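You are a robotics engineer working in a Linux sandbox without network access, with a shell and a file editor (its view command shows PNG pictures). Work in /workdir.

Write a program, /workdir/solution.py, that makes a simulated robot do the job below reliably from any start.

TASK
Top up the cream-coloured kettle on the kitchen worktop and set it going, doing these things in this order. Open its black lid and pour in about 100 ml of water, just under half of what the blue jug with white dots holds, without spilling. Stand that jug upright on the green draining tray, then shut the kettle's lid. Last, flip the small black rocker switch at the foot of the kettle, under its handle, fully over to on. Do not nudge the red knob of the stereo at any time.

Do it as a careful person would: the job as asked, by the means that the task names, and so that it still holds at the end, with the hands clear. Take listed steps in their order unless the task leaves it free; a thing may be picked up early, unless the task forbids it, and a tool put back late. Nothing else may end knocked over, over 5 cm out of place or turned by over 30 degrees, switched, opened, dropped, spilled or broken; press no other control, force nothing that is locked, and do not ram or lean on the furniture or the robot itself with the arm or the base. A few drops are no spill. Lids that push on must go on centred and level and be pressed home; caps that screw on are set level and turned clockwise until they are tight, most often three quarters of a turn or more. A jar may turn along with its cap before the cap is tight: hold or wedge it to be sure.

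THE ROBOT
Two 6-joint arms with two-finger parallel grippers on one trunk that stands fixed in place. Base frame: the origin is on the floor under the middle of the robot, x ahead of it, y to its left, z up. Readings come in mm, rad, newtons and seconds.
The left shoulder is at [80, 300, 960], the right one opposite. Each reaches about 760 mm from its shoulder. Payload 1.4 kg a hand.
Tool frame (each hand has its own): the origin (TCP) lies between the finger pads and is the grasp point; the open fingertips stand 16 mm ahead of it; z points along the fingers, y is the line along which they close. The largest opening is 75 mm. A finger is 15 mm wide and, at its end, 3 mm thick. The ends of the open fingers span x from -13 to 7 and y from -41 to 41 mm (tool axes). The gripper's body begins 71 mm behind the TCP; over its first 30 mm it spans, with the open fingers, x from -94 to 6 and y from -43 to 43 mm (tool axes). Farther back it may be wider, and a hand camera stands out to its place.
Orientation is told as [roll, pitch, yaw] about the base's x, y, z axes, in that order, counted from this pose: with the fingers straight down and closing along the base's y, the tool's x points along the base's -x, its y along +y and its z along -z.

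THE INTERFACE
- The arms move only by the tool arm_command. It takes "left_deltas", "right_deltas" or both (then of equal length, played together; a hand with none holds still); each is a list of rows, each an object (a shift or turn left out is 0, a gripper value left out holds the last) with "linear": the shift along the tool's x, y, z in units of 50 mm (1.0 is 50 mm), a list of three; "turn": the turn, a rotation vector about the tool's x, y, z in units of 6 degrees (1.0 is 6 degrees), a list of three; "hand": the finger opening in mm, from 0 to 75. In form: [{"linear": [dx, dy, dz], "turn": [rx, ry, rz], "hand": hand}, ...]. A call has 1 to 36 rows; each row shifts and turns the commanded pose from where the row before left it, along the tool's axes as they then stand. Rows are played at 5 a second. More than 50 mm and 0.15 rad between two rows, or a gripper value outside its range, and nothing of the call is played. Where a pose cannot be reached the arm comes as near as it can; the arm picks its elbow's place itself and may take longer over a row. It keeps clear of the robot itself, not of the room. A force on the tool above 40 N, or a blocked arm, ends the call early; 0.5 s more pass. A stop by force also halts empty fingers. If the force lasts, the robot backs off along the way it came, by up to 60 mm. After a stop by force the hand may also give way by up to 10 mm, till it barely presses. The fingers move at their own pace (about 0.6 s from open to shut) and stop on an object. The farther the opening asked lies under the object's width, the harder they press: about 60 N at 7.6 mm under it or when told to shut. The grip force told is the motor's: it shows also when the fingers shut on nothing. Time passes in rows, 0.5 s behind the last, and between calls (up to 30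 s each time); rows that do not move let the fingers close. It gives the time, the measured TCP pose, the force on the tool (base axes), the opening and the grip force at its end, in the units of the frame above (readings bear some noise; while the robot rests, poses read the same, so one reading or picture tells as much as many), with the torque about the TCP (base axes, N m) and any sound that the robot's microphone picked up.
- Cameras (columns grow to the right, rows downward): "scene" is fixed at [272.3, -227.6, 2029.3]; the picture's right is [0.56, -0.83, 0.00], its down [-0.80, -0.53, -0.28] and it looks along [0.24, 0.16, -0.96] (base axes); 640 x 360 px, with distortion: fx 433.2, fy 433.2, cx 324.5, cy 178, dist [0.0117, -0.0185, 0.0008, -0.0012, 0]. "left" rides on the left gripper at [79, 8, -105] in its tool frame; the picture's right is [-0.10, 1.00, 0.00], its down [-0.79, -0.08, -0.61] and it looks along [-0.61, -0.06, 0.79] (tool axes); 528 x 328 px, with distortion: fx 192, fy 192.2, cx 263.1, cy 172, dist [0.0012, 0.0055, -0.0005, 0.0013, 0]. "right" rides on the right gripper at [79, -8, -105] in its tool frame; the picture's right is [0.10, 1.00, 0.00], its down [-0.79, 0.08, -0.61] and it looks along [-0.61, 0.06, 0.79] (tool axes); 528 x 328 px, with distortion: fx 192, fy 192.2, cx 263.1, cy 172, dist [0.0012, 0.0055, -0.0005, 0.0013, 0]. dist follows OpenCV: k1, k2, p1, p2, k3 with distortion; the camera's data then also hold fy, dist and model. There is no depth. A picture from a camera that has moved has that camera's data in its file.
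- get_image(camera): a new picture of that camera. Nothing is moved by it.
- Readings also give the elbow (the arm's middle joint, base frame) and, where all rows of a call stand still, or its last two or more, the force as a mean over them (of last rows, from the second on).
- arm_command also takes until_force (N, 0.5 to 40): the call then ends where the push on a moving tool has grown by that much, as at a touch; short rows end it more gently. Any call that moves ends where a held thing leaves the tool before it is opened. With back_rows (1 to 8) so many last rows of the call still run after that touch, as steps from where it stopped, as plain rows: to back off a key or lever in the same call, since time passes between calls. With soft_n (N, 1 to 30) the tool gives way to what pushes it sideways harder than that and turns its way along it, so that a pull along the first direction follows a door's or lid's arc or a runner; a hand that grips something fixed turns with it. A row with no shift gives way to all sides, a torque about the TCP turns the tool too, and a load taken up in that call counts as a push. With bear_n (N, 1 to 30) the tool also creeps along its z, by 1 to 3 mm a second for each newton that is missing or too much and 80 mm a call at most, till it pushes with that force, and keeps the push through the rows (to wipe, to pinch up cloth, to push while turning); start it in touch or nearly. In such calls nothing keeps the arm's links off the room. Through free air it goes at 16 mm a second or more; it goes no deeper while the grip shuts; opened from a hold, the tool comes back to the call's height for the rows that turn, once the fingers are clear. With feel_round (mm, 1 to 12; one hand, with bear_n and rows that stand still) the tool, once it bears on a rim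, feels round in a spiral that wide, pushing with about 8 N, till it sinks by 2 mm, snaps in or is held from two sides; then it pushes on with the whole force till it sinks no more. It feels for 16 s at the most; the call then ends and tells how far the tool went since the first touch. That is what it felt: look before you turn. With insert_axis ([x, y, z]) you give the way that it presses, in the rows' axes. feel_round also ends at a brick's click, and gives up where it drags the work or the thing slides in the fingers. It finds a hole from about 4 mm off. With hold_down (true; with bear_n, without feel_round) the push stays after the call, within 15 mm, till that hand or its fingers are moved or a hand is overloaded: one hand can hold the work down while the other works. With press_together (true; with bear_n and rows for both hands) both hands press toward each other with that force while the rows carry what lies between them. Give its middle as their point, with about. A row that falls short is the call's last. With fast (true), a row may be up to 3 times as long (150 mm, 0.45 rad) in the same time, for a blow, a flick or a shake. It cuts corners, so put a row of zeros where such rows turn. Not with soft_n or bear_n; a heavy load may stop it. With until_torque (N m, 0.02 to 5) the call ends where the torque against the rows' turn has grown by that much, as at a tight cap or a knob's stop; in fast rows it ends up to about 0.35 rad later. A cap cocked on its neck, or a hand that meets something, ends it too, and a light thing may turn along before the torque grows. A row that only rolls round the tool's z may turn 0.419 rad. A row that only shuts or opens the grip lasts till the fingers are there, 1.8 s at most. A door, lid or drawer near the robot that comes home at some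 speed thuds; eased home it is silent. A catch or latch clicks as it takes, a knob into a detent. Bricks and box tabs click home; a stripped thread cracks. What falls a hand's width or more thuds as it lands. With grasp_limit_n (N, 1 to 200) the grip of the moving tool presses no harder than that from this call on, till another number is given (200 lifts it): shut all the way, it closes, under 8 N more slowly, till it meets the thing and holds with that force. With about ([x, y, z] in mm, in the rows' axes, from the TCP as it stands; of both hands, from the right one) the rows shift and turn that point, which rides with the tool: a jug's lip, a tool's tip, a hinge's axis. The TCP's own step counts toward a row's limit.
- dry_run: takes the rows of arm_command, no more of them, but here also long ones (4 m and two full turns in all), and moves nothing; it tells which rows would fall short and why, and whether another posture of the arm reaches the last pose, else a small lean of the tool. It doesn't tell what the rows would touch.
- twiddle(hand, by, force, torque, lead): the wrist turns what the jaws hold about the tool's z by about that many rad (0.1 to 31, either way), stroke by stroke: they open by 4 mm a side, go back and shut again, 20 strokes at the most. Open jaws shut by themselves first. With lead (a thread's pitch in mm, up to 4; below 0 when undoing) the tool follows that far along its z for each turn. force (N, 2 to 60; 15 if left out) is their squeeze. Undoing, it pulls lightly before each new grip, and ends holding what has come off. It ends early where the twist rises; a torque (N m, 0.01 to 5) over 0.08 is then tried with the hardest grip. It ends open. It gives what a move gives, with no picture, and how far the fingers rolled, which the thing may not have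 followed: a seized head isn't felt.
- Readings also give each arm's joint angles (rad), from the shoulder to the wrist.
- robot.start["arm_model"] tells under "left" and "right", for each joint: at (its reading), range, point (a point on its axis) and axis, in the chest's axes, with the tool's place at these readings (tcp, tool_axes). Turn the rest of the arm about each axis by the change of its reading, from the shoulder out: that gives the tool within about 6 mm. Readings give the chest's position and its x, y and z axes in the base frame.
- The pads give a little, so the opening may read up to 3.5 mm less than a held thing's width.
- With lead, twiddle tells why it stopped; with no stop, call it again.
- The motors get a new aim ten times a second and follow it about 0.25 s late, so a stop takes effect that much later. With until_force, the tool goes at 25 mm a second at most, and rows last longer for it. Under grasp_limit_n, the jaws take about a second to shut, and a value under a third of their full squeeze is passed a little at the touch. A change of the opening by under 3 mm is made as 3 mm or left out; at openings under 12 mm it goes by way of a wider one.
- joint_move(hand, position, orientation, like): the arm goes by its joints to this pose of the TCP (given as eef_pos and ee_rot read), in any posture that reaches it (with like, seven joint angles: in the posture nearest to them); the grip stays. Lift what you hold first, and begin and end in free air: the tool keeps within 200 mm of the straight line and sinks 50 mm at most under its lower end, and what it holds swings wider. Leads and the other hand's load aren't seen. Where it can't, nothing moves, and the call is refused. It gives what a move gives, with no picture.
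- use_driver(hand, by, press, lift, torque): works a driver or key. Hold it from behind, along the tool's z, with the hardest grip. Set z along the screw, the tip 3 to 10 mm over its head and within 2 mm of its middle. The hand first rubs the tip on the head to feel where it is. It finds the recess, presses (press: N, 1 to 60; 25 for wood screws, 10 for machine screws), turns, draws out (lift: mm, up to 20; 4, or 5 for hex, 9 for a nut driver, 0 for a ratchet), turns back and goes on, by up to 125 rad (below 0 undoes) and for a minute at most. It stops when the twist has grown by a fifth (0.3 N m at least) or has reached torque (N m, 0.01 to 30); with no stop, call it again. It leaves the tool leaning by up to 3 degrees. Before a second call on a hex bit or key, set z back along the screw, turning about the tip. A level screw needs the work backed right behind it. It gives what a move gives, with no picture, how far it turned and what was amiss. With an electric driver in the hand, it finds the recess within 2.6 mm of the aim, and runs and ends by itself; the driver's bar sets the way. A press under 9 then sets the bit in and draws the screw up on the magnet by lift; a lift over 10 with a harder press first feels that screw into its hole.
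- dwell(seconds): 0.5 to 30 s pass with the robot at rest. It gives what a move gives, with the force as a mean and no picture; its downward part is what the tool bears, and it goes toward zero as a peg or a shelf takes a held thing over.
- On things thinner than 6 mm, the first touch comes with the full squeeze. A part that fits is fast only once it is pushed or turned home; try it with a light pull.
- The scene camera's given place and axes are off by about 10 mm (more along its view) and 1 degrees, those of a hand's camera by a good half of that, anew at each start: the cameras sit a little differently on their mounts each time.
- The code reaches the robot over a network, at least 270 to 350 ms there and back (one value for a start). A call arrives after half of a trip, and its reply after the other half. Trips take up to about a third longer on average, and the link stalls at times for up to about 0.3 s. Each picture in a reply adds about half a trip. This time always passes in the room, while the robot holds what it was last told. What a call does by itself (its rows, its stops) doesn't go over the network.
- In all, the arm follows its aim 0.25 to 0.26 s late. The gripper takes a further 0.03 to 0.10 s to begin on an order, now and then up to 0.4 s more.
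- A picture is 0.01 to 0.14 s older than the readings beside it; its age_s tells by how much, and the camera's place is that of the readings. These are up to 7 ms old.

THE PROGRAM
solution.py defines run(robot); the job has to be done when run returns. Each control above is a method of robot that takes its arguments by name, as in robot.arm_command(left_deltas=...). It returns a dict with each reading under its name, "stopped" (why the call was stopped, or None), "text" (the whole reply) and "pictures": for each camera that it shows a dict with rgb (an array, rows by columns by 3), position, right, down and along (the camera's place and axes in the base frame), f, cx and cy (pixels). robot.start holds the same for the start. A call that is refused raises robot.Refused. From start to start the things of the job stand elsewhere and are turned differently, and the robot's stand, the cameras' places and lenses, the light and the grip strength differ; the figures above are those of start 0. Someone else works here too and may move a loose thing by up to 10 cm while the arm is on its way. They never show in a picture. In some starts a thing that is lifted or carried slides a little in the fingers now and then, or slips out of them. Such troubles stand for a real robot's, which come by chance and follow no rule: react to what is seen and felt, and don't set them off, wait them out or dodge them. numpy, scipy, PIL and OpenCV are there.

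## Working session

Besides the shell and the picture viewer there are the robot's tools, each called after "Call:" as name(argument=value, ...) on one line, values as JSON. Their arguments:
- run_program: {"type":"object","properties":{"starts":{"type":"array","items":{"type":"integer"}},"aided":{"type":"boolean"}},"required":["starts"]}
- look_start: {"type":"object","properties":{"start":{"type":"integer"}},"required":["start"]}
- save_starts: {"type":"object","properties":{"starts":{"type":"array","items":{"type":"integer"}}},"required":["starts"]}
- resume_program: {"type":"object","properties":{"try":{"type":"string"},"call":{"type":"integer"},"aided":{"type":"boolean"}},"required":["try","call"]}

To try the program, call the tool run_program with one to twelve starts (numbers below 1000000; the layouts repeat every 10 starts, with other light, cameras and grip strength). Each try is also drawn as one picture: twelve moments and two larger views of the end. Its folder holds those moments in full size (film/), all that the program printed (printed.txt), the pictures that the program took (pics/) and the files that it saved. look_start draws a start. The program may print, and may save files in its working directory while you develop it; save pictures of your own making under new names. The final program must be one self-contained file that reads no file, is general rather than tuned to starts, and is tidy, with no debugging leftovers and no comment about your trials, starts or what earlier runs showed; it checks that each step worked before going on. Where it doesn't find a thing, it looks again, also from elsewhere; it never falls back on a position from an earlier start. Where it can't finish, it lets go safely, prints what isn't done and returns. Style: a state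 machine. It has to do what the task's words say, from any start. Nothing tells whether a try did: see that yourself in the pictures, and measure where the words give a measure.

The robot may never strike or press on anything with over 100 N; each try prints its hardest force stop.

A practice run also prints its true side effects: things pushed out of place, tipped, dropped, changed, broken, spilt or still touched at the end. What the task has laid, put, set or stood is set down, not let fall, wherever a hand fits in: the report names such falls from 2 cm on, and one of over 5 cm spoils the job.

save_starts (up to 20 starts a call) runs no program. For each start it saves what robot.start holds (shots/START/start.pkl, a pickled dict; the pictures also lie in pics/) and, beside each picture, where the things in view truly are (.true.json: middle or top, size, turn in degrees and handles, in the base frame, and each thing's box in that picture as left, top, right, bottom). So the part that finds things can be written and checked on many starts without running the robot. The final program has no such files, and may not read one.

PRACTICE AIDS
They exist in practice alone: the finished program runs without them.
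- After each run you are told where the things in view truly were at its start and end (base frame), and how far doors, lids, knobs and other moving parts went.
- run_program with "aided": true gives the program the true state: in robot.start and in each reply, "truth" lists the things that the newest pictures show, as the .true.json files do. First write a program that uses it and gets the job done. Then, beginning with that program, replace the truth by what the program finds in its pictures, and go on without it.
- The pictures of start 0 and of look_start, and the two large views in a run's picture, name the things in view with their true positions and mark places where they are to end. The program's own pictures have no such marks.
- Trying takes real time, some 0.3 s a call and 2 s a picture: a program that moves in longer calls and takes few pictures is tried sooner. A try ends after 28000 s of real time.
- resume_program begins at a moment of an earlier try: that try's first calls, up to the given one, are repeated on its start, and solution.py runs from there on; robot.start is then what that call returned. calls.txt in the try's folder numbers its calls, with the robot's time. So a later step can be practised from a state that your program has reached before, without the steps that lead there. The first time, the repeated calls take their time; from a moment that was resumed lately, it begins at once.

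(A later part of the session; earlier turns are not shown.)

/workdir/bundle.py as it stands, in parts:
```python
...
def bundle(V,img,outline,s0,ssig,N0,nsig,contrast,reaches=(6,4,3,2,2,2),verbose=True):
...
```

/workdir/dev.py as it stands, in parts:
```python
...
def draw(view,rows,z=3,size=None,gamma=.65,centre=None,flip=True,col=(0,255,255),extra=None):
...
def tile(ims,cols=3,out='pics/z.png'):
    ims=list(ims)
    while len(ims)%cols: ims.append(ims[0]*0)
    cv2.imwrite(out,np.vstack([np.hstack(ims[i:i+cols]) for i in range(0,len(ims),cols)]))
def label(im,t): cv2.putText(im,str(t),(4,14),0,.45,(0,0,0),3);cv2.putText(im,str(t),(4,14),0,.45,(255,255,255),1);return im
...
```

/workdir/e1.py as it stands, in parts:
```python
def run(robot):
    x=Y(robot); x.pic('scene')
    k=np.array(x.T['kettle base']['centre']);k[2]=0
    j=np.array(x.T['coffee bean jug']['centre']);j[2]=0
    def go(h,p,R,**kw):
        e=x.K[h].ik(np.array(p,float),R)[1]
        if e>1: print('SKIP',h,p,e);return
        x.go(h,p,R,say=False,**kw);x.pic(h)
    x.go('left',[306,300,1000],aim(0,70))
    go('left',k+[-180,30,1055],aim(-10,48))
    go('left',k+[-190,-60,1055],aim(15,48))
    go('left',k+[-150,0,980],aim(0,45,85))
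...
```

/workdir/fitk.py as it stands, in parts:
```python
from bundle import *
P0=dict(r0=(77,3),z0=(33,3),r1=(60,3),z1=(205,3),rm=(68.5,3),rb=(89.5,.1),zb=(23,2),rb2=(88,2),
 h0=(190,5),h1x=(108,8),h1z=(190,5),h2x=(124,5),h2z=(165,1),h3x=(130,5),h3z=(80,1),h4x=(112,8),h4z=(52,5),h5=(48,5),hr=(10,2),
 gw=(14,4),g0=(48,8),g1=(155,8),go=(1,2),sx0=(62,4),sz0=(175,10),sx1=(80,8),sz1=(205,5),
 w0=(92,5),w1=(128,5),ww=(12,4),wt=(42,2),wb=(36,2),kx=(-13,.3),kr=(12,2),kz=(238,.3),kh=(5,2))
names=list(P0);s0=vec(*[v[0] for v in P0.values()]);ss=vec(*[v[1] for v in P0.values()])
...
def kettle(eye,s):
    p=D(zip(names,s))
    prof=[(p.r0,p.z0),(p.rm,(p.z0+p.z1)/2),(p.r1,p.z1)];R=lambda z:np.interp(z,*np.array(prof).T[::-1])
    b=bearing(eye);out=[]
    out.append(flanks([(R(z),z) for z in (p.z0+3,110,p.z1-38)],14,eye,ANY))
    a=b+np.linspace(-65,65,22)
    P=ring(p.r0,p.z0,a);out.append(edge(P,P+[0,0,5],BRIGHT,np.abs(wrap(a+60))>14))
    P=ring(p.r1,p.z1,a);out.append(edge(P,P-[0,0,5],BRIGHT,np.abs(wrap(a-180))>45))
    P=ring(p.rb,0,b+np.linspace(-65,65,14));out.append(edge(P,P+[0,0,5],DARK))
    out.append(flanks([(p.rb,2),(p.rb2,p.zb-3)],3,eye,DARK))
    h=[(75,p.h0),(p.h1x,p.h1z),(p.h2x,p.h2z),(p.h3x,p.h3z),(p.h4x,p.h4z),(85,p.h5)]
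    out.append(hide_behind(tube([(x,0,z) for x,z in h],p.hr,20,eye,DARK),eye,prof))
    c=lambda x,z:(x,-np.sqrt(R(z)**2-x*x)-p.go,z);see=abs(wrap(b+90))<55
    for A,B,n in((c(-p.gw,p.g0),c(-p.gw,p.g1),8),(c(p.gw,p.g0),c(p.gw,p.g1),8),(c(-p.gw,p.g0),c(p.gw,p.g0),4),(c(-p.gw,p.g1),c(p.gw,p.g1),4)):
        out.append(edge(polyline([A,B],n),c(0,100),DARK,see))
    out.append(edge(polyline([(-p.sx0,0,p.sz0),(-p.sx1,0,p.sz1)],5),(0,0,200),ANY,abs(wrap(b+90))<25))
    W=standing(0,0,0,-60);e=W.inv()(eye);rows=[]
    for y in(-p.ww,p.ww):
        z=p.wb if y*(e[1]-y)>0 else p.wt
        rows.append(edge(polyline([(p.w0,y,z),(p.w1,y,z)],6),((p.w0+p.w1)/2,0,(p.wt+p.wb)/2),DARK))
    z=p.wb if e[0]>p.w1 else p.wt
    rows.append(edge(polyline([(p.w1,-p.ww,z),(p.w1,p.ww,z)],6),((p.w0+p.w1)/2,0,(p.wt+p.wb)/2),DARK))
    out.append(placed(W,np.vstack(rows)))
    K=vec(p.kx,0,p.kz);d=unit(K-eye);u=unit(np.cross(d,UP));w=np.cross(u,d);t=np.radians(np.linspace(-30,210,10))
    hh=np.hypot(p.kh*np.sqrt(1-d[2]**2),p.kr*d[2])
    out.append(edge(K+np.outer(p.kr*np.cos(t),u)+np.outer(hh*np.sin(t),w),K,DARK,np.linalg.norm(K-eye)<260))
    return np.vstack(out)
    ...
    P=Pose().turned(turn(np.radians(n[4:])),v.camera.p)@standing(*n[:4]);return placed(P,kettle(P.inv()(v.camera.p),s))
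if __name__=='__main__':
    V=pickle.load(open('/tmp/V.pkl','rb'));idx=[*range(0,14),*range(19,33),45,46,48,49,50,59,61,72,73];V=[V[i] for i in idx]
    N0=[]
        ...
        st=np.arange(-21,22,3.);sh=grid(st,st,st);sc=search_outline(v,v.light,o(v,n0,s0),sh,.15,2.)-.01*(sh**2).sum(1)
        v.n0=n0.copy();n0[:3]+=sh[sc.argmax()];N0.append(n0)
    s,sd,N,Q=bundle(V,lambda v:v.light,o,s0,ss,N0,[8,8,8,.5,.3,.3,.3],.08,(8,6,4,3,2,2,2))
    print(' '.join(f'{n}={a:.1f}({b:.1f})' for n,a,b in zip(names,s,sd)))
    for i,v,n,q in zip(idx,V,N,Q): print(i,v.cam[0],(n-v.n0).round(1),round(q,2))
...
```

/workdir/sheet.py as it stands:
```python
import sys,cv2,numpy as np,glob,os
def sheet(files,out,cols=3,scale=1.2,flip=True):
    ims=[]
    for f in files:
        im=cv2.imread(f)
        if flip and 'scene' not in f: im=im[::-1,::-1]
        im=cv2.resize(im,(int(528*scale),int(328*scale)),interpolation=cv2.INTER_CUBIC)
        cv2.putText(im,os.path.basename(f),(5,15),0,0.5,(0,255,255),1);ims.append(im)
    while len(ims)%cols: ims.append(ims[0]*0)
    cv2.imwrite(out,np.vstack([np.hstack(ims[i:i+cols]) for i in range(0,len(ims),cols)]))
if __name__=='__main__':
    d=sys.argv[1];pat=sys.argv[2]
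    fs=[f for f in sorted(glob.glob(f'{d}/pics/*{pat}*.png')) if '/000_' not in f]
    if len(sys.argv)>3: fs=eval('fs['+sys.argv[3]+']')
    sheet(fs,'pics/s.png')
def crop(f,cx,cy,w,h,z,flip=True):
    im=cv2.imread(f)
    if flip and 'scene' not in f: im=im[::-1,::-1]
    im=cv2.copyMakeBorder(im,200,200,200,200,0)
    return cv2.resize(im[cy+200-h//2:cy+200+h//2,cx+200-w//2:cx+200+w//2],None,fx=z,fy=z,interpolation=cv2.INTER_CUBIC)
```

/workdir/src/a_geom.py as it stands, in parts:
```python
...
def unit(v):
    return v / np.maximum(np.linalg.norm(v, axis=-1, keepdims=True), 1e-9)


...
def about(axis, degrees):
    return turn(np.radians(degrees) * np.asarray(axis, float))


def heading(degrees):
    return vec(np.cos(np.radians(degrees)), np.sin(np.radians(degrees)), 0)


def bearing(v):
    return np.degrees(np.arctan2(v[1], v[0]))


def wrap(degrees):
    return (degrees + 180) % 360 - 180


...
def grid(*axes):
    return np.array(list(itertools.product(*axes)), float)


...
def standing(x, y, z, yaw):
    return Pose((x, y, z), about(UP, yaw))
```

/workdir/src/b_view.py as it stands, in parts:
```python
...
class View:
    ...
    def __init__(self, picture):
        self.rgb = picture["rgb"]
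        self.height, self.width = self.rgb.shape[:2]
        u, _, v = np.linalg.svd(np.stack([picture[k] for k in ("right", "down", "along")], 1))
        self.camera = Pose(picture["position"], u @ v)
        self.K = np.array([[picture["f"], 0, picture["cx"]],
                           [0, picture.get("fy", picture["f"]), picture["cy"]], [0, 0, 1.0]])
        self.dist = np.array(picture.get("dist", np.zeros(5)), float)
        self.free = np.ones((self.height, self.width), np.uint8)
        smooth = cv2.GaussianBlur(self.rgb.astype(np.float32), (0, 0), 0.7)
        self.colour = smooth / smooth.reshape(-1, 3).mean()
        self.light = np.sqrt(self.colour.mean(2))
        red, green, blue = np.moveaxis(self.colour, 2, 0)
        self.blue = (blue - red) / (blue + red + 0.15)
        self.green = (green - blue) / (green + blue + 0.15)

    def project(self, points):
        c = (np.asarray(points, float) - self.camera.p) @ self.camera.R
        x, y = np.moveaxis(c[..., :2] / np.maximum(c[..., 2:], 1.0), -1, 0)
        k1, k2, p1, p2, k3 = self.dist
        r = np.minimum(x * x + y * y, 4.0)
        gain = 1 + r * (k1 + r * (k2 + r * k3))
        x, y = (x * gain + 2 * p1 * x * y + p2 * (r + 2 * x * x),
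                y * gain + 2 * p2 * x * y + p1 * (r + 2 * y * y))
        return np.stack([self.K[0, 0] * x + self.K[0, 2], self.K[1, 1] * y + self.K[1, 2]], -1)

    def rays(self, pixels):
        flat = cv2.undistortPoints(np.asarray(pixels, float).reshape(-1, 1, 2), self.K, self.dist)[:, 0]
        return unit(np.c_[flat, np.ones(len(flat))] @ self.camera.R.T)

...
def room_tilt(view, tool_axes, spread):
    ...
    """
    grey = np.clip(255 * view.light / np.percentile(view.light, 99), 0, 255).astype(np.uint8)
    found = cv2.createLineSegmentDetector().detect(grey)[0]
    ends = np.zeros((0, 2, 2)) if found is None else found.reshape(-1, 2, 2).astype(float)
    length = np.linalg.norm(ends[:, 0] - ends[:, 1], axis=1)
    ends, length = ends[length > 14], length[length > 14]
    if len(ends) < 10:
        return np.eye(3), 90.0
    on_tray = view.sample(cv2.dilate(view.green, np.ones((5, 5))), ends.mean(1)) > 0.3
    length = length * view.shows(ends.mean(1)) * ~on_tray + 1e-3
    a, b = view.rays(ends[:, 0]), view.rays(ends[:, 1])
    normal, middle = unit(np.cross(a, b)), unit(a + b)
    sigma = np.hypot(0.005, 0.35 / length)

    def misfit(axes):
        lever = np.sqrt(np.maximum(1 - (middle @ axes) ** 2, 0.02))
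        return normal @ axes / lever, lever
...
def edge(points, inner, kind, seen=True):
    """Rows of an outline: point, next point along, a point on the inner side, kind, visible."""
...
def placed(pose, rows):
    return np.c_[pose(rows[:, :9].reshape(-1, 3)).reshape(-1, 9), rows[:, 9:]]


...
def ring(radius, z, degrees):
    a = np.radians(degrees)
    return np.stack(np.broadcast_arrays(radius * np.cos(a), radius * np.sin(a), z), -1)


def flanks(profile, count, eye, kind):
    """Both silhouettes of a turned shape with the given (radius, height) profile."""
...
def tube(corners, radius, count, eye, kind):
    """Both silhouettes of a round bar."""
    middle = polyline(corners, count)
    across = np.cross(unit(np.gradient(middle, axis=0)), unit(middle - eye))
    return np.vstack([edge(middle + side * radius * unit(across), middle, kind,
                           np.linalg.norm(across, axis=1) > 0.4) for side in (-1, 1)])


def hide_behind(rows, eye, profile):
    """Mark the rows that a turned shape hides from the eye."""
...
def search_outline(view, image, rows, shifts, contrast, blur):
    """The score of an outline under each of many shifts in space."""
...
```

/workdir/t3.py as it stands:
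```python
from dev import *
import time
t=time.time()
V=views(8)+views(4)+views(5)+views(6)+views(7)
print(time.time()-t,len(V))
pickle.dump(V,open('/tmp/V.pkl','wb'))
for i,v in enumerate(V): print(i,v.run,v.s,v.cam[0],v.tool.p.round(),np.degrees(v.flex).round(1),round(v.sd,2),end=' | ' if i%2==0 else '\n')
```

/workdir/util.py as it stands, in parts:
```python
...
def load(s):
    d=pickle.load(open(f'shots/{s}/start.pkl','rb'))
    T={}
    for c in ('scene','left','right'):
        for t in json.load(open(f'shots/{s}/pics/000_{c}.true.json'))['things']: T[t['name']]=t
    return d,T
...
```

View /workdir/pics/z.png

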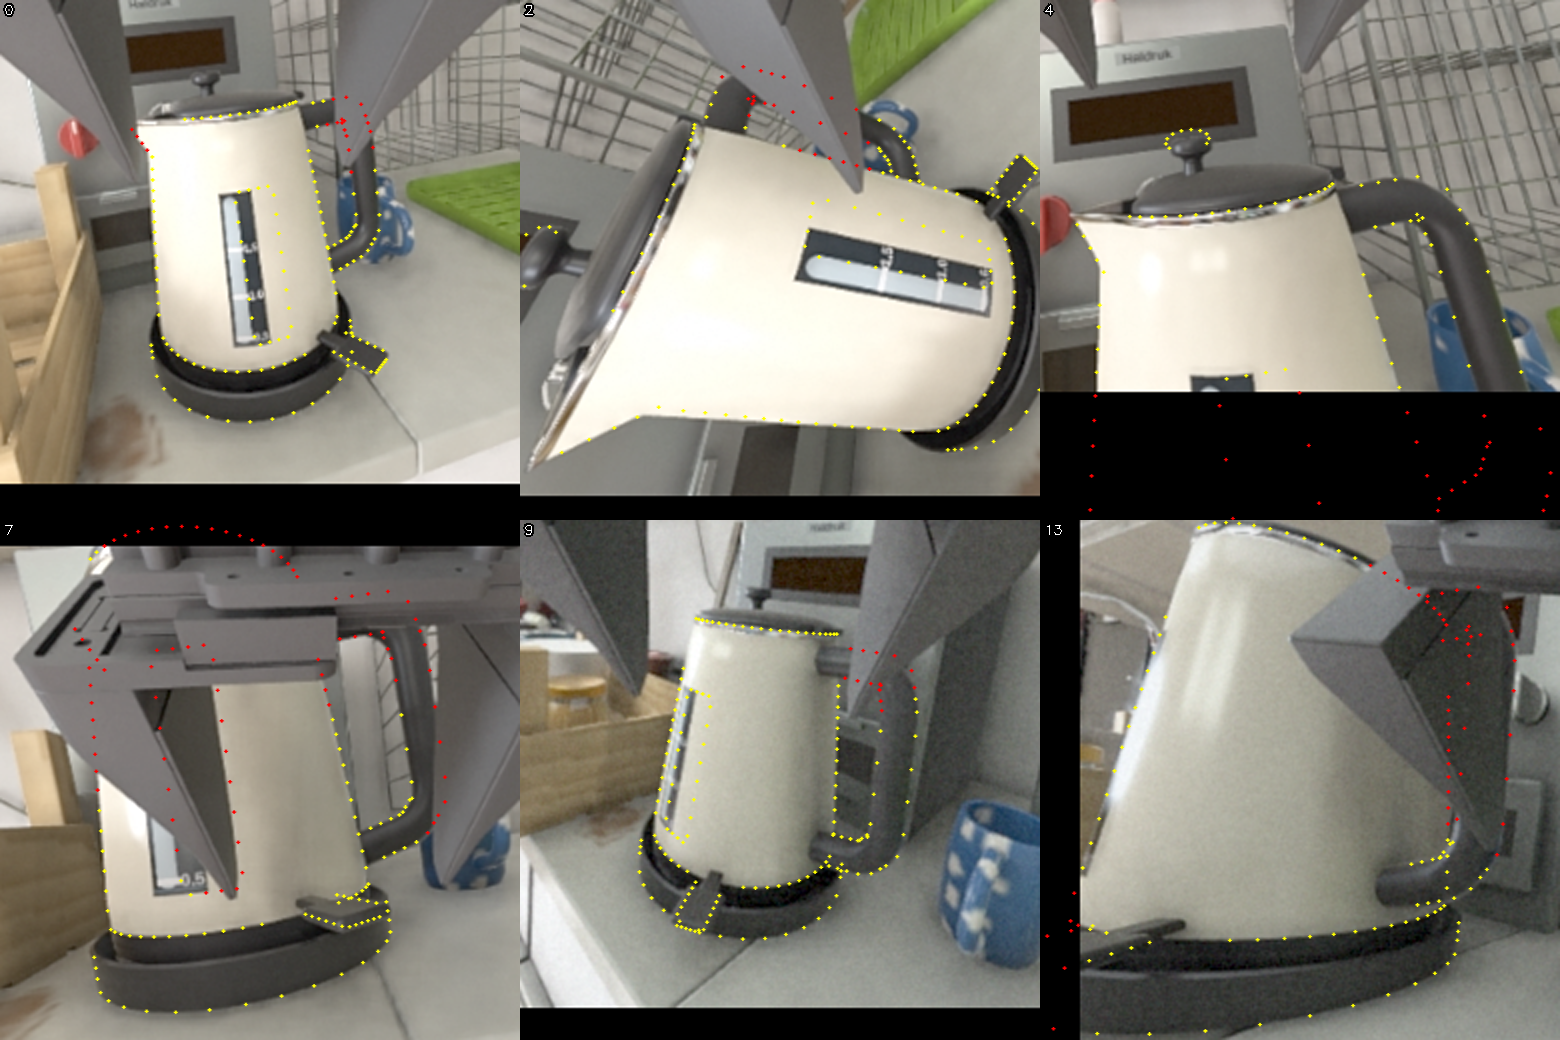

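```bash
cd /workdir; python3 - <<'E'
s=open('fitk.py').read()
s=s.replace("gw=(14,4),g0=(48,8),g1=(155,8),go=(1,2)","gw=(11,2),g0=(48,8),g1=(158,8),go=(0,2),ga=(-101,5)")
s=s.replace("c=lambda x,z:(x,-np.sqrt(R(z)**2-x*x)-p.go,z);see=abs(wrap(b+90))<55","c=lambda x,z:about(UP,p.ga)@vec(np.sqrt(R(z)**2-x*x)+p.go,x,z);see=abs(wrap(b-p.ga))<55")
s=s.replace("r0=(77,3),z0=(33,3),r1=(60,3),z1=(205,3),rm=(68.5,3),rb=(89.5,.1)","r0=(79,3),z0=(31,3),r1=(60,3),z1=(210,3),rm=(70,3),rb=(89.,1)")
s=s.replace("w1=(128,5),ww=(12,4),wt=(42,2),wb=(36,2)","w1=(125,5),ww=(9,4),wt=(40,2),wb=(35,2)")
s=s.replace("h0=(190,5),h1x=(108,8),h1z=(190,5),h2x=(124,5),h2z=(165,1),h3x=(130,5),h3z=(80,1),h4x=(112,8),h4z=(52,5),h5=(48,5)","h0=(192,5),h1x=(112,8),h1z=(193,5),h2x=(122,5),h2z=(172,1),h3x=(126,5),h3z=(80,1),h4x=(113,8),h4z=(60,5),h5=(52,5)")
s=s.replace("[8,8,8,.5,.3,.3,.3]","[3,3,8,.5,.3,.3,.3]").replace("n0[:3]+=sh[sc.argmax()]","n0[2]+=sh[sc.argmax()][2]")
open('fitk.py','w').write(s)
E
time python3 fitk.py | awk 'NR==1{print;next}{printf "%s | ",$0}'
```

```text
r0=78.7(0.1) z0=30.8(0.1) r1=59.1(0.2) z1=208.4(0.3) rm=69.9(0.1) rb=88.6(0.2) zb=23.0(2.0) rb2=88.0(0.2) h0=190.7(0.3) h1x=104.3(0.6) h1z=191.5(0.4) h2x=120.1(0.3) h2z=173.6(0.7) h3x=125.3(0.3) h3z=78.8(0.7) h4x=112.9(0.7) h4z=61.2(0.4) h5=52.0(0.2) hr=10.4(0.0) gw=12.1(0.1) g0=48.6(0.2) g1=157.2(0.3) go=0.3(0.2) ga=-102.0(0.1) sx0=62.0(3.1) sz0=174.9(6.2) sx1=77.6(2.4) sz1=205.5(4.8) w0=92.0(5.0) w1=124.6(0.3) ww=8.6(0.2) wt=39.8(0.2) wb=35.2(0.2) kx=-13.0(0.3) kr=15.2(0.4) kz=238.0(0.3) kh=2.3(1.0)
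0 l [-0.4 -0.8  7.1 -0.1 -0.4  0.1 -0.1] 0.9 | 1 l [-2.7  0.1  4.8  0.2  0.1  0.   0.1] 0.9 | 2 l [ 1.1  0.2  3.5  0.   0.1 -0.   0. ] 0.82 | 3 l [-0.3  2.4  8.4 -0.1  0.   0.1  0.1] 0.95 | 4 l [ 0.4  3.6  9.  -0.5 -0.  -0.1 -0.1] 0.81 | 5 l [-0.4 -1.4  6.1 -0.  -0.1 -0.1 -0.1] 0.91 | 6 l [-1.3 -1.5  5.4 -0.   0.2  0.  -0.1] 0.86 | 7 l [ 0.9  1.   5.9 -0.1  0.6  0.5  0. ] 0.8 | 8 l [-0.3 -1.4  8.3 -0.1  0.1  0.  -0.1] 0.8 | 9 r [-1.9  1.7  8.8 -0.1  0.1  0.1  0.1] 0.76 | 10 r [ 0.1  0.   8.4  0.  -0.2  0.   0. ] 0.66 | 11 r [-0.6  2.9  7.5 -0.  -0.   0.2  0.1] 0.7 | 12 r [ 1.1 -1.5  8.3  0.1  0.2  0.4 -0.1] 0.66 | 13 r [ 2.1 -2.8  6.5 -0.  -0.1 -0.3 -0.2] 0.77 | 19 l [ 0.2  0.1  0.4 -0.1 -0.4  0.2 -0. ] 0.86 | 20 l [ 0.8  2.3 -0.3 -0.2 -0.  -0.1  0. ] 0.87 | 21 l [ 1.9  3.6 -3.1 -0.2 -0.1 -0.1  0.1] 0.82 | 22 l [ 1.5  2.6  0.9 -0.1 -0.1  0.1  0.1] 0.95 | 23 l [ 2.9  3.1  0.8 -0.2  0.1 -0.1  0.1] 0.81 | 24 l [ 1.5  1.4 -0.9  0.2 -0.1 -0.1  0.2] 0.89 | 25 l [ 1.6  0.6 -1.7 -0.1 -0.1 -0.  -0. ] 0.84 | 26 l [ 3.2  3.1 -1.5 -0.4 -0.2  0.1 -0. ] 0.75 | 27 l [ 1.5  1.5 -1.5 -0.3  0.1 -0.1 -0. ] 0.77 | 28 r [-0.8  0.6  6.9 -0.2 -0.   0.  -0. ] 0.77 | 29 r [ 0.8  0.2  6.  -0.1 -0.   0.1 -0.1] 0.69 | 30 r [-1.1  2.5  7.  -0.3 -0.1  0.1  0. ] 0.78 | 31 r [ 1.1 -1.2  6.3 -0.2  0.1  0.3 -0.2] 0.71 | 32 r [ 2.4 -1.1  5.1  0.1  0.2  0.1 -0.1] 0.69 | 45 l [ 0.9 -2.1  6.3  0.1 -0.2  0.1 -0. ] 0.97 | 46 l [ 0.5 -4.   7.5 -0.1  0.1 -0.1 -0.2] 0.81 | 48 l [ 0.7 -4.1  8.1  0.2 -0.3  0.1 -0. ] 0.63 | 49 l [-0.9 -5.7  5.6 -0.2  0.1 -0.  -0.3] 0.84 | 50 l [-1.4 -2.8  7.3 -0.  -0.  -0.1 -0.1] 0.68 | 59 r [ 0.8  2.1 12.5  0.1 -0.2 -0.4  0.1] 0.59 | 61 l [-0.6 -7.6  4.8  0.   0.1  0.1 -0.3] 0.74 | 72 l [-3.7 -0.9 11.6 -0.2  0.1  0.2 -0.2] 0.97 | 73 l [-3.3 -1.8 11.5 -0.2 -0.1  0.1 -0.2] 0.7 | 
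real	0m27.869s
user	0m27.509s
sys	0m0.796s
```

```bash
cd /workdir; python3 - <<'E'
from sheet import crop
import cv2,numpy as np,glob
a=crop('runs/008_start3/pics/046_right.png',235,262,200,140,4)
b=crop('runs/008_start3/pics/044_right.png',255,240,200,140,4)
fs=sorted(glob.glob('runs/008_start9/pics/*right.png'));print(fs)
c=crop(fs[-4],235,262,200,140,4);d=crop(fs[-5],255,240,200,140,4)
im=np.vstack([np.hstack([a,b]),np.hstack([c,d])]);cv2.imwrite('pics/z2.png',(255*(im/255.)**.65).astype(np.uint8))
E
```

```text
['runs/008_start9/pics/000_right.png', 'runs/008_start9/pics/031_right.png', 'runs/008_start9/pics/034_right.png', 'runs/008_start9/pics/036_right.png', 'runs/008_start9/pics/038_right.png', 'runs/008_start9/pics/041_right.png', 'runs/008_start9/pics/043_right.png', 'runs/008_start9/pics/045_right.png', 'runs/008_start9/pics/048_right.png', 'runs/008_start9/pics/051_right.png', 'runs/008_start9/pics/053_right.png']
```

View /workdir/pics/z2.png

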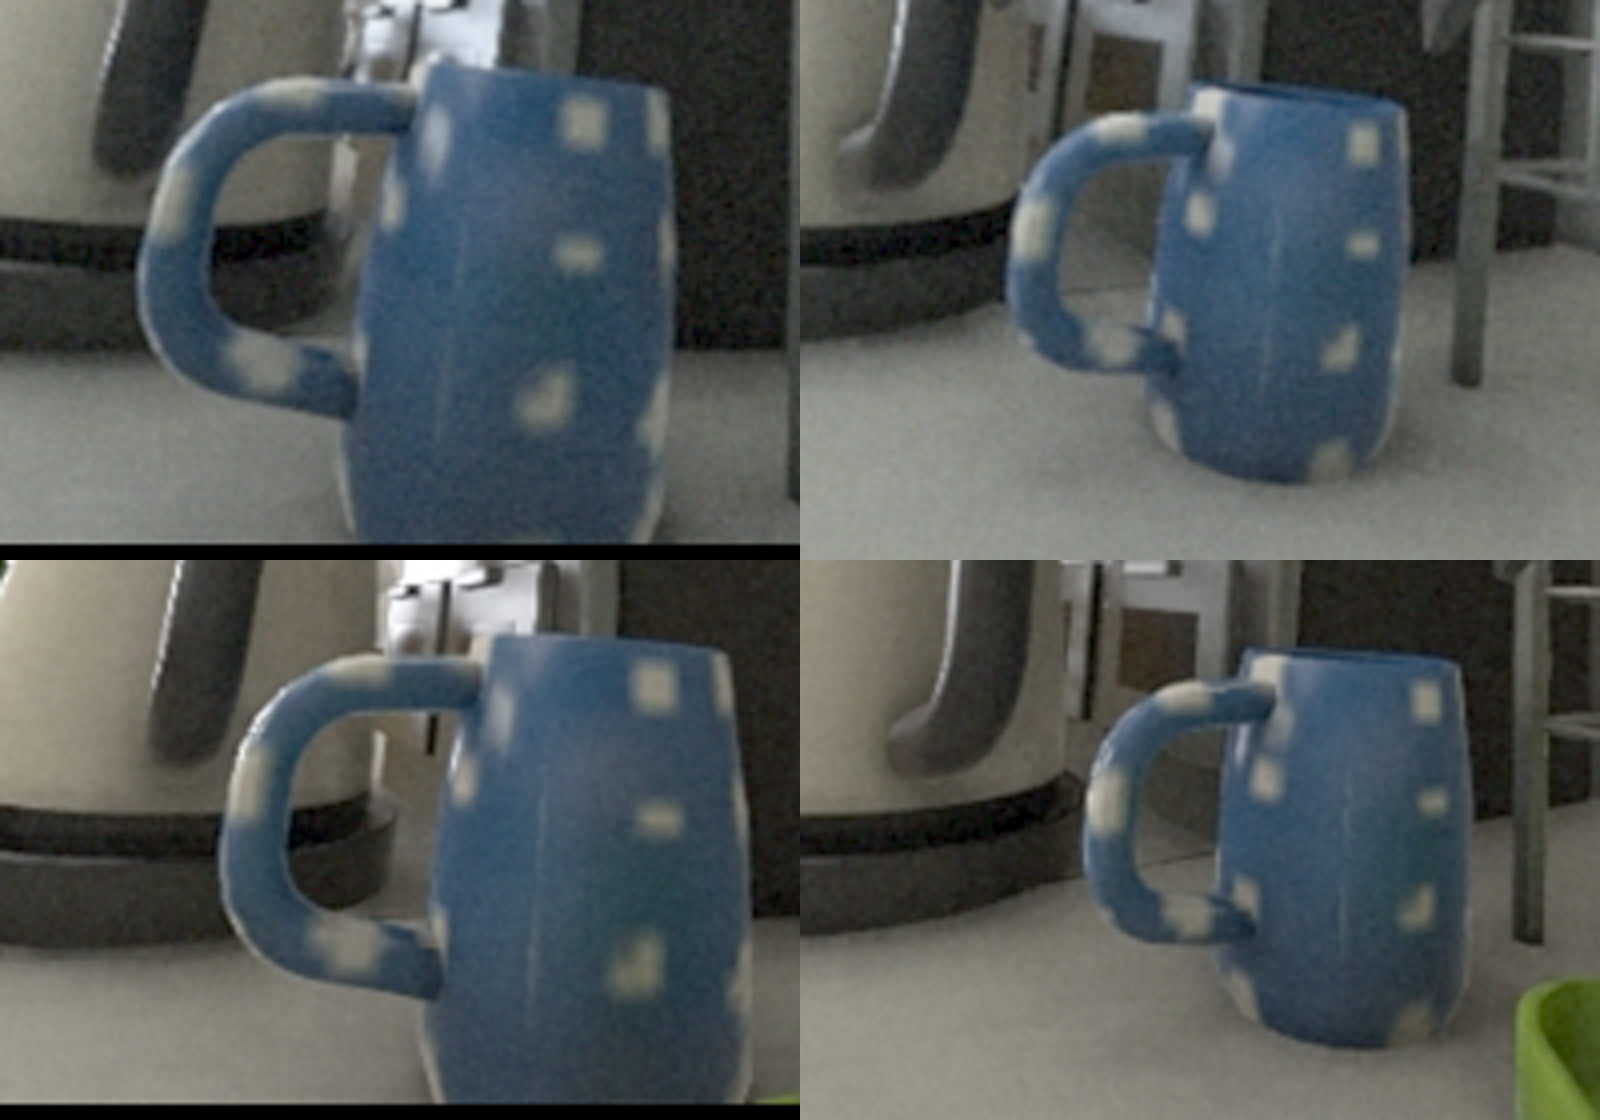

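```bash
cd /workdir; cat > fitj.py <<'E'
from bundle import *
ZS=[0,10,25,45,65,90]
P0=dict(a=(27,3),b=(31,3),c=(33.5,1),d=(34,.5),e=(32.5,2),f=(29.5,3),H=(90,.3),
 z0=(81,3),z1=(82,3),x2=(70,4),z2=(75,.5),x3=(78,3),x4=(78,3),z5=(33,3),x5=(71,.5),z6=(29,3),z7=(27,3),hr=(6.5,2))
names=list(P0);s0=vec(*[v[0] for v in P0.values()]);ss=vec(*[v[1] for v in P0.values()])
class D(dict): __getattr__=dict.__getitem__
def jug(eye,s):
    p=D(zip(names,s));prof=list(zip(s[:6],ZS));b=bearing(eye);out=[]
    out.append(flanks(prof,15,eye,BRIGHT))
    P=ring(p.a,0,b+np.linspace(-65,65,12));out.append(edge(P,P+[0,0,5],BRIGHT))
    P=ring(p.f,p.H,b+(180 if eye[2]>p.H else 0)+np.linspace(-70,70,12));out.append(edge(P,(0,0,60),BRIGHT))
    h=[(36,p.z0),(55,p.z1),(p.x2,p.z2),(p.x3,61),(p.x4,44),(p.x5,p.z5),(57,p.z6),(40,p.z7)]
    t=tube([(x,0,z) for x,z in h],p.hr,21,eye,BRIGHT)
    t=hide_behind(t,eye,prof);t2=t.copy();t2[:,10]=1
    way=t[:,None,:3]-unit(eye-t[:,:3])[:,None]*np.arange(4,120,6.)[:,None]
    ins=(np.hypot(way[...,0],way[...,1])<np.interp(way[...,2],ZS,s[:6],0,0)+1).any(1)
    t[:,10]*=~ins
    out.append(t)
    return np.vstack(out)
def o(v,n,s):
    P=standing(*n[:4]);return placed(P,jug(P.inv()(v.camera.p),s))
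if __name__=='__main__':
    V=pickle.load(open('/tmp/V.pkl','rb'));idx=[*range(9,19),*range(28,38),38,39,40,41,44,59,60];V=[V[i] for i in idx]
    N0=[]
    for v in V:
        k=v.T['coffee bean jug'];c=np.array(k['centre'])-26*heading(k['yaw']);n0=vec(c[0],c[1],830,k['yaw'])
        st=np.arange(-21,22,3.);sh=grid(st,st,st);sc=search_outline(v,v.blue,o(v,n0,s0),sh,.1,2.)-.02*(sh**2).sum(1)
        v.n0=n0.copy();n0[:3]+=sh[sc.argmax()];N0.append(n0)
    s,sd,N,Q=bundle(V,lambda v:v.blue,o,s0,ss,N0,[8,8,8,.5],.06,(6,4,3,2,2,2))
    print(' '.join(f'{n}={a:.1f}({b:.1f})' for n,a,b in zip(names,s,sd)))
    for i,v,n,q in zip(idx,V,N,Q): print(i,(n-v.n0).round(1),round(q,2),end=' | ')
    tile([label(draw(V[i],o(V[i],N[i],s),z=3,size=(170,150)),idx[i]) for i in (1,4,5,6,7,21)],3)
E
time python3 fitj.py
```

```text
a=30.6(0.2) b=34.0(0.1) c=33.8(0.2) d=35.0(0.1) e=33.9(0.2) f=30.8(0.2) H=90.3(0.2) z0=78.0(0.3) z1=76.5(0.3) x2=64.3(0.6) z2=74.6(0.3) x3=75.0(0.3) x4=73.3(0.3) z5=35.2(0.5) x5=70.4(0.4) z6=26.4(0.3) z7=23.8(0.3) hr=5.9(0.0)
9 [-2.5  6.3  4.9  0. ] 0.86 | 10 [-0.7  3.5  4.9 -0. ] 0.81 | 11 [-0.6  5.4  4.5  0. ] 0.82 | 12 [-2.6  2.5  6.3  0.1] 0.78 | 13 [-5.2 -0.4  8.   0.1] 0.65 | 14 [-4.2 -3.8  8.6 -0.1] 0.68 | 15 [-4.8 -0.7  7.3  0.1] 0.57 | 16 [-4.8  0.9  8.8  0. ] 0.57 | 17 [-4.2 -6.3  8.6 -0.1] 0.56 | 18 [-0.1  5.9  3.3  0. ] 0.6 | 28 [ 0.8  3.4  2.1 -0. ] 0.91 | 29 [2.  3.4 2.2 0. ] 0.88 | 30 [0.1 5.3 4.5 0. ] 0.76 | 31 [-0.5  3.   3.7 -0. ] 0.85 | 32 [-3.6  2.3  4.8  0. ] 0.72 | 33 [-3.2  0.3  3.5  0.1] 0.71 | 34 [-1.2  2.2  3.2 -0.1] 0.62 | 35 [-4.4  1.5  5.2  0.4] 0.69 | 36 [-3.8 -3.9  5.6 -0.1] 0.61 | 37 [ 0.7  7.2 -0.1  0. ] 0.7 | 38 [-5.4  4.9 15.   0.1] 0.68 | 39 [-5.9  3.2 16.5  0.3] 0.61 | 40 [-5.   8.1 13.4  0.4] 0.65 | 41 [-6.6  5.4 13.4  0. ]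 0.78 | 44 [-2.4 -0.2 19.1 -0. ] 0.81 | 59 [-6.4  2.3 14.   0. ] 0.87 | 60 [-5.   1.4 13.9  0. ] 0.8 | 
real	0m7.925s
user	0m7.484s
sys	0m0.724s
```

View /workdir/pics/z.png

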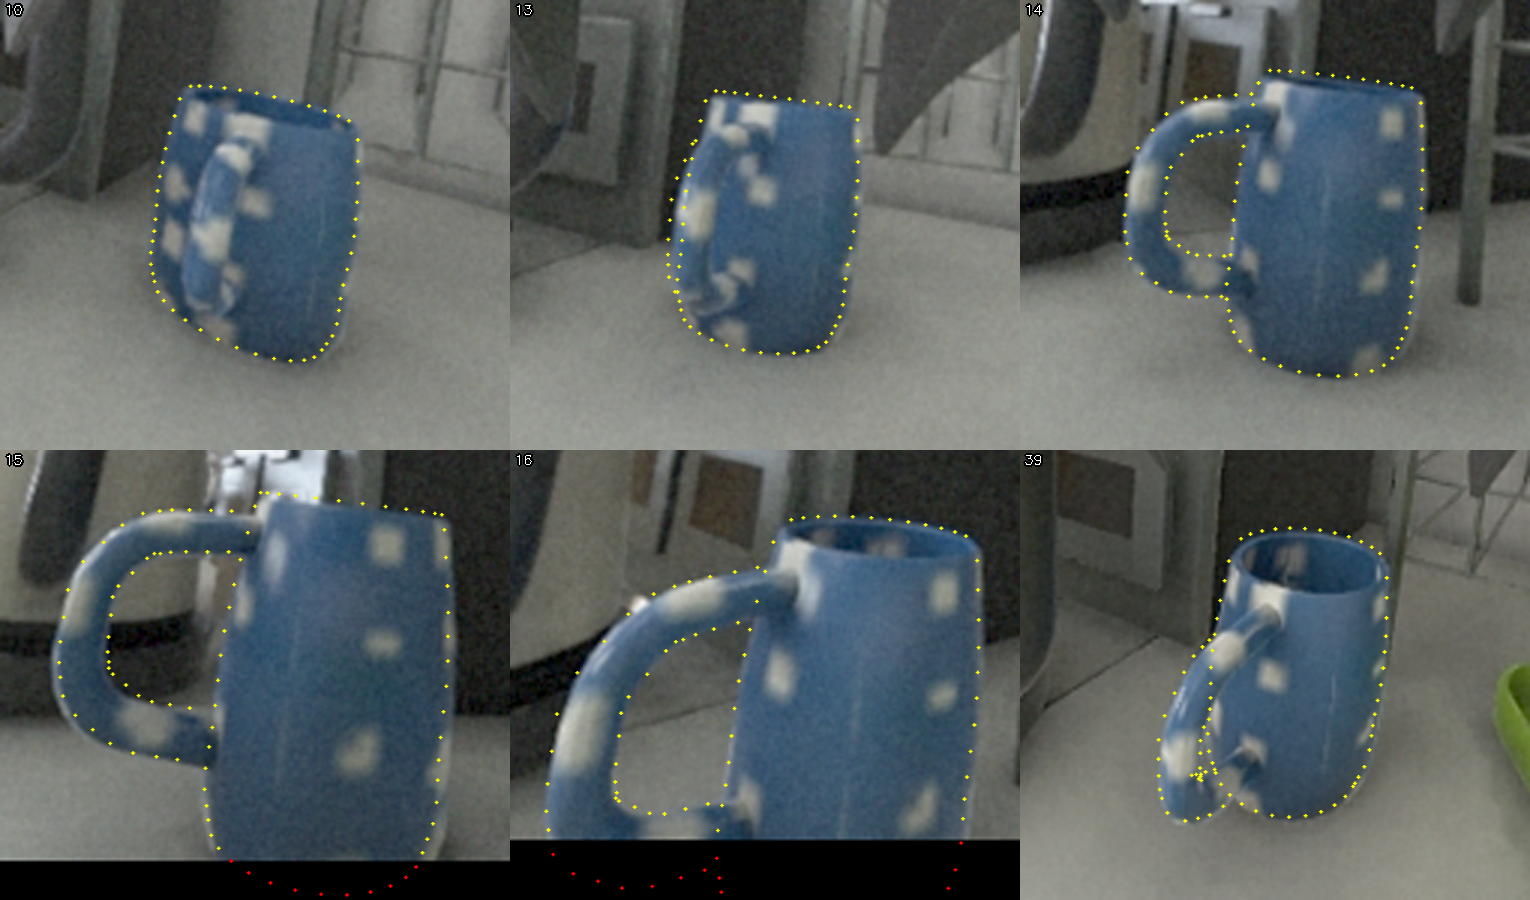

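```bash
cd /workdir; python3 - <<'E'
s=open('src/b_view.py').read()
old=s[s.index("        self.colour = smooth"):s.index("    def project")]
new='''        colour = smooth / smooth.mean()
        self.light = np.sqrt(colour.mean(2))
        cast = np.median(((colour + 0.02) / (colour.mean(2, keepdims=True) + 0.02))[::4, ::4], axis=(0, 1))
        red, green, blue = np.moveaxis(colour / cast, 2, 0)
        self.blue = blue - red
        self.green = (2 * green - blue - red) / (2 * green + blue + red + 0.3)

'''
s=s.replace(old,new).replace("ends.mean(1)) > 0.3","ends.mean(1)) > 0.12")
open('src/b_view.py','w').write(s)
s=open('fitj.py').read()
s=s.replace("z0=(81,3),z1=(82,3),x2=(70,4),z2=(75,.5),x3=(78,3),x4=(78,3),z5=(33,3),x5=(71,.5),z6=(29,3),z7=(27,3),hr=(6.5,2))","**{f'q{i}':(r,4) for i,r in enumerate((27,27.5,29,29,28,28,29,28.5,27,28))},hr=(6.,2))")
s=s.replace("h=[(36,p.z0),(55,p.z1),(p.x2,p.z2),(p.x3,61),(p.x4,44),(p.x5,p.z5),(57,p.z6),(40,p.z7)]","h=handle(s)")
s=s.replace("def jug(eye,s):","def handle(s): return [(48+r*np.cos(a),51+r*np.sin(a)) for r,a in zip(s[7:17],np.radians([115,88,60,35,12,-12,-35,-60,-88,-112]))]\ndef jug(eye,s):")
s=s.replace("p.hr,21","p.hr,27").replace("sh,.1,2.","sh,.2,2.").replace("[8,8,8,.5],.06","[5,5,8,.5],.12")
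s=s.replace("    for i,v,n,q in zip","    print(np.round(handle(s),1).tolist())\n    for i,v,n,q in zip")
open('fitj.py','w').write(s)
E
python3 t3.py >/dev/null; python3 fitj.py; python3 - <<'E'
from dev import *
V=pickle.load(open('/tmp/V.pkl','rb'))
ims=[]
for i in (1,17,37,44):
    v=V[i];ims+=[v.rgb[::-1,::-1,::-1],cv2.cvtColor(np.clip(128+v.blue*200,0,255).astype(np.uint8),8)[::-1,::-1],cv2.cvtColor(np.clip(v.green*600,0,255).astype(np.uint8),8)[::-1,::-1]]
tile([cv2.resize(np.ascontiguousarray(i),None,fx=.8,fy=.8) for i in ims],3,'pics/z2.png')
E
```

```text
a=29.2(0.4) b=35.0(0.2) c=34.9(0.2) d=35.2(0.1) e=34.0(0.1) f=30.9(0.2) H=90.2(0.2) q0=29.6(0.4) q1=26.4(0.3) q2=28.6(0.3) q3=29.4(0.3) q4=27.7(0.3) q5=27.6(0.3) q6=28.0(0.3) q7=25.9(0.3) q8=25.1(0.3) q9=29.1(0.5) hr=5.9(0.0)
[[35.5, 77.9], [48.9, 77.4], [62.3, 75.8], [72.1, 67.9], [75.1, 56.8], [75.0, 45.3], [70.9, 35.0], [61.0, 28.6], [48.9, 25.9], [37.1, 24.1]]
9 [-5.8  5.4  6.8  0. ] 0.73 | 10 [-3.7  2.7  6.   0. ] 0.7 | 11 [-3.   5.6  4.8  0. ] 0.53 | 12 [-0.3  1.3  5.5 -0. ] 0.78 | 13 [-2.8 -1.1  6.8  0.2] 0.63 | 14 [-2.7 -2.6  7.  -0.1] 0.73 | 15 [-4.5 -2.3  6.4 -0.1] 0.69 | 16 [-3.9  1.   8.4 -0. ] 0.84 | 17 [-2.3 -6.   6.2 -0.4] 0.7 | 18 [-3.7 -4.5  6.7  0.2] 0.68 | 28 [-3.8  3.   5.1 -0. ] 0.71 | 29 [-3.1  2.6  4.3 -0. ] 0.65 | 30 [-3.8  5.3  4.5  0. ] 0.42 | 31 [0.6 2.3 3.7 0. ] 0.74 | 32 [-0.1  2.   3.1  0. ] 0.75 | 33 [-2.   0.2  2.4  0.1] 0.74 | 34 [-1.3  0.1  2.3 -0. ] 0.72 | 35 [-2.7  2.9  4.1  0. ] 0.89 | 36 [-1.8 -3.4  3.5 -0.3] 0.76 | 37 [-2.  -2.4  2.2  0.1] 0.67 | 38 [-4.6  3.2 12.7 -0.2] 0.67 | 39 [-5.2  2.4 15.1  0.1] 0.61 | 40 [-2.8  6.8 13.6  0.3] 0.64 | 41 [-6.1  4.2 13.  -0. ] 0.72 | 44 [-6.1 -2.5 18.2 -0. ] 0.91 | 59 [-5.6  2.  13.6 -0. ] 0.72 | 60 [-3.8  1.4 13.4  0. ] 0.58 | 
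```

View /workdir/pics/z2.png

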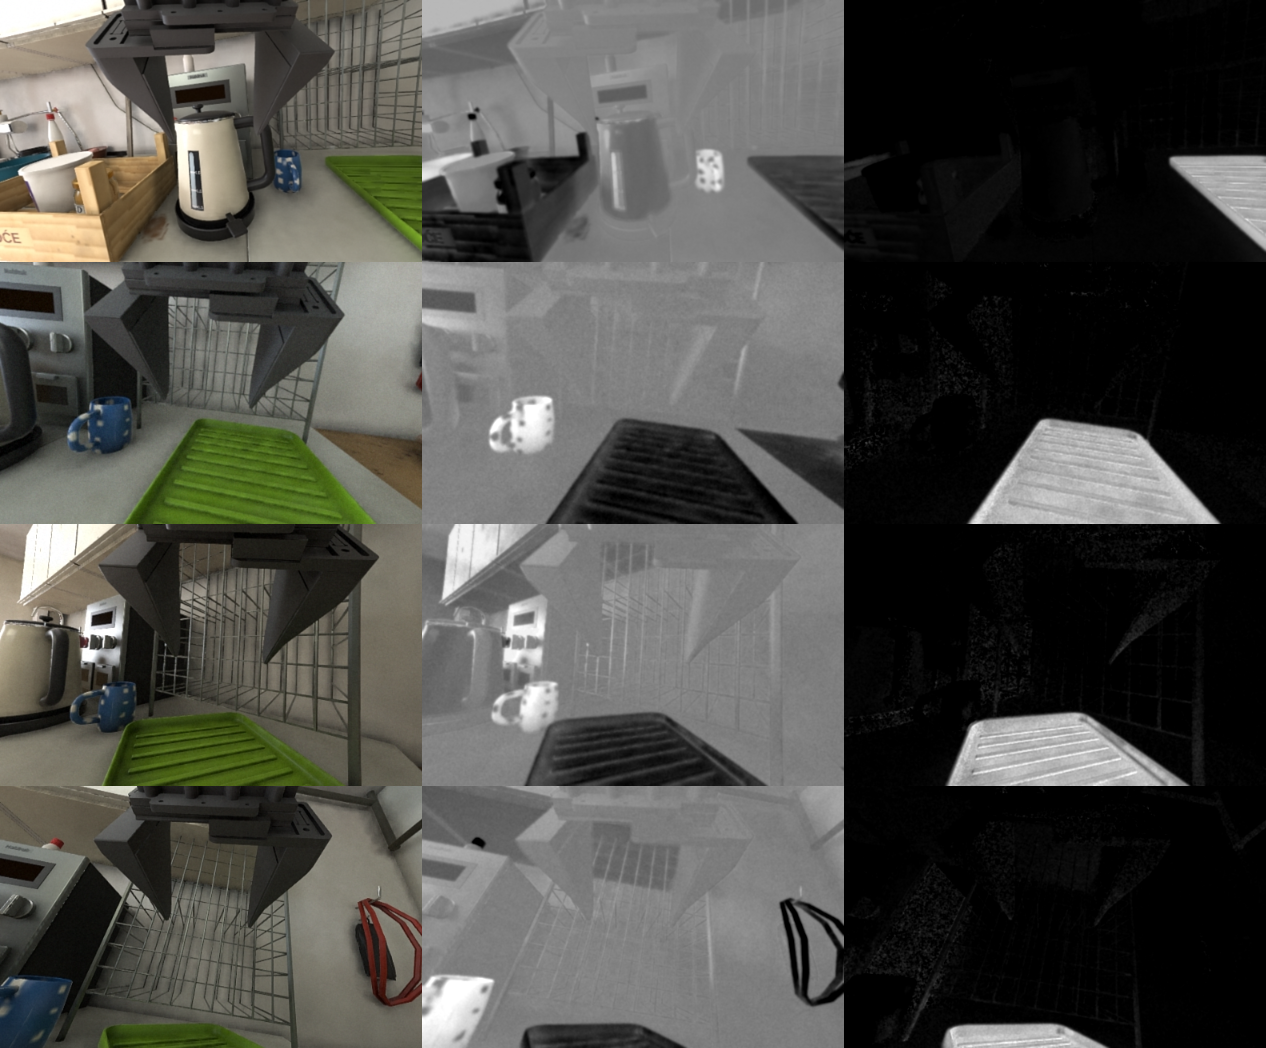

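```bash
cd /workdir; cat > t4.py <<'E'
from dev import *
V=pickle.load(open('/tmp/V.pkl','rb'))
def tri(obs):
    A=np.zeros((3,3));b=np.zeros(3)
    for i,x,y in obs:
        v=V[i];u=np.array([527-((x%633)+.5)/1.2+.5,327-((y%393)+.5)/1.2+.5]);d=v.rays(u)[0];M=np.eye(3)-np.outer(d,d);A+=M;b+=M@v.camera.p
    p=np.linalg.solve(A,b);return p.round(),[np.linalg.norm(np.cross(p-V[i].camera.p,V[i].rays(np.array([527-((x%633)+.5)/1.2+.5,327-((y%393)+.5)/1.2+.5]))[0])).round() for i,x,y in obs]
print('kettle 610,70')
print('cupboard corner',tri([(3,583,402),(4,1255,428)]))
print('door gap',tri([(3,108,445),(4,760,475)]))
print('stereo top left',tri([(3,202,560),(4,838,588)]))
print('stereo top right',tri([(0,338,92),(1,1000,95),(3,353,538),(4,1008,566),(5,1620,465),(14,1589,482),(15,342,876),(16,925,860)]))
print('glue top',tri([(1,912,82),(3,256,511),(4,898,541)]))
print('rack leg foot',tri([(13,991,645),(14,1652,712),(15,405,1168),(16,984,1158),(17,1474,1035),(18,218,1458)]))
print('rack right leg foot',tri([(17,1729,1050),(5,1851,590)]))
print('crate post',tri([(0,210,202),(3,212,657),(4,833,712),(5,1483,576)]))
print('crate post front',tri([(0,147,268),(1,770,243),(5,1360,598)]))
print('crate corner',tri([(1,790,320),(5,1360,715),(9,168,222),(10,772,196)]))
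E
python3 t4.py; python3 - <<'E'
import pickle
d=pickle.load(open('/workdir/shots/0/start.pkl','rb'));m=d['arm_model']['right']
for k,v in m.items(): print(k,v)
E
```

```text
kettle 610,70
cupboard corner (array([ 689., -443., 1337.]), [np.float64(1.0), np.float64(1.0)])
door gap (array([ 774.,  393., 1400.]), [np.float64(1.0), np.float64(1.0)])
stereo top left (array([ 716.,  232., 1157.]), [np.float64(1.0), np.float64(1.0)])
stereo top right (array([ 737.,  -22., 1161.]), [np.float64(4.0), np.float64(3.0), np.float64(4.0), np.float64(7.0), np.float64(7.0), np.float64(30.0), np.float64(8.0), np.float64(4.0)])
glue top (array([ 723.,  139., 1219.]), [np.float64(12.0), np.float64(9.0), np.float64(6.0)])
rack leg foot (array([ 771., -129.,  844.]), [np.float64(16.0), np.float64(3.0), np.float64(5.0), np.float64(4.0), np.float64(5.0), np.float64(5.0)])
rack right leg foot (array([ 800., -542.,  857.]), [np.float64(3.0), np.float64(3.0)])
crate post (array([ 696.,  227., 1003.]), [np.float64(2.0), np.float64(2.0), np.float64(3.0), np.float64(3.0)])
crate post front (array([ 475.,  222., 1005.]), [np.float64(1.0), np.float64(1.0), np.float64(1.0)])
crate corner (array([460., 216., 931.]), [np.float64(12.0), np.float64(7.0), np.float64(12.0), np.float64(8.0)])
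at [0.00297, 0.46775, 0.0, 1.627, 1.03987, 1.57725, -0.00436]
range [[-2.58309, 3.01942], [-1.53589, 2.05949], [0.0, 0.0], [0.03491, 3.05433], [-1.53589, 1.53589], [0.03491, 3.10669], [-2.05949, 2.05949]]
point [[60.0, -300.0, -40.9], [80.0, -299.9, 0.0], [80.0, -299.9, 0.0], [199.0, -299.6, 235.6], [441.2, -298.9, 165.0], [481.2, -298.8, 91.3], [442.0, -299.1, 55.7]]
axis [[0.0, 0.0, 1.0], [-0.0029, 1.0, 0.0], [0.0, 0.0, 0.0], [-0.0029, 1.0, 0.0], [-0.0029, 1.0, 0.0], [-1.0, -0.0029, -0.007], [0.0071, -0.0064, -1.0]]
slides [False, False, False, False, False, False, False]
tcp [398.9, -300.3, -75.6]
tool_axes [[-1.0, -0.0072, -0.007], [-0.0072, 1.0, -0.0065], [0.0071, -0.0064, -1.0]]
```

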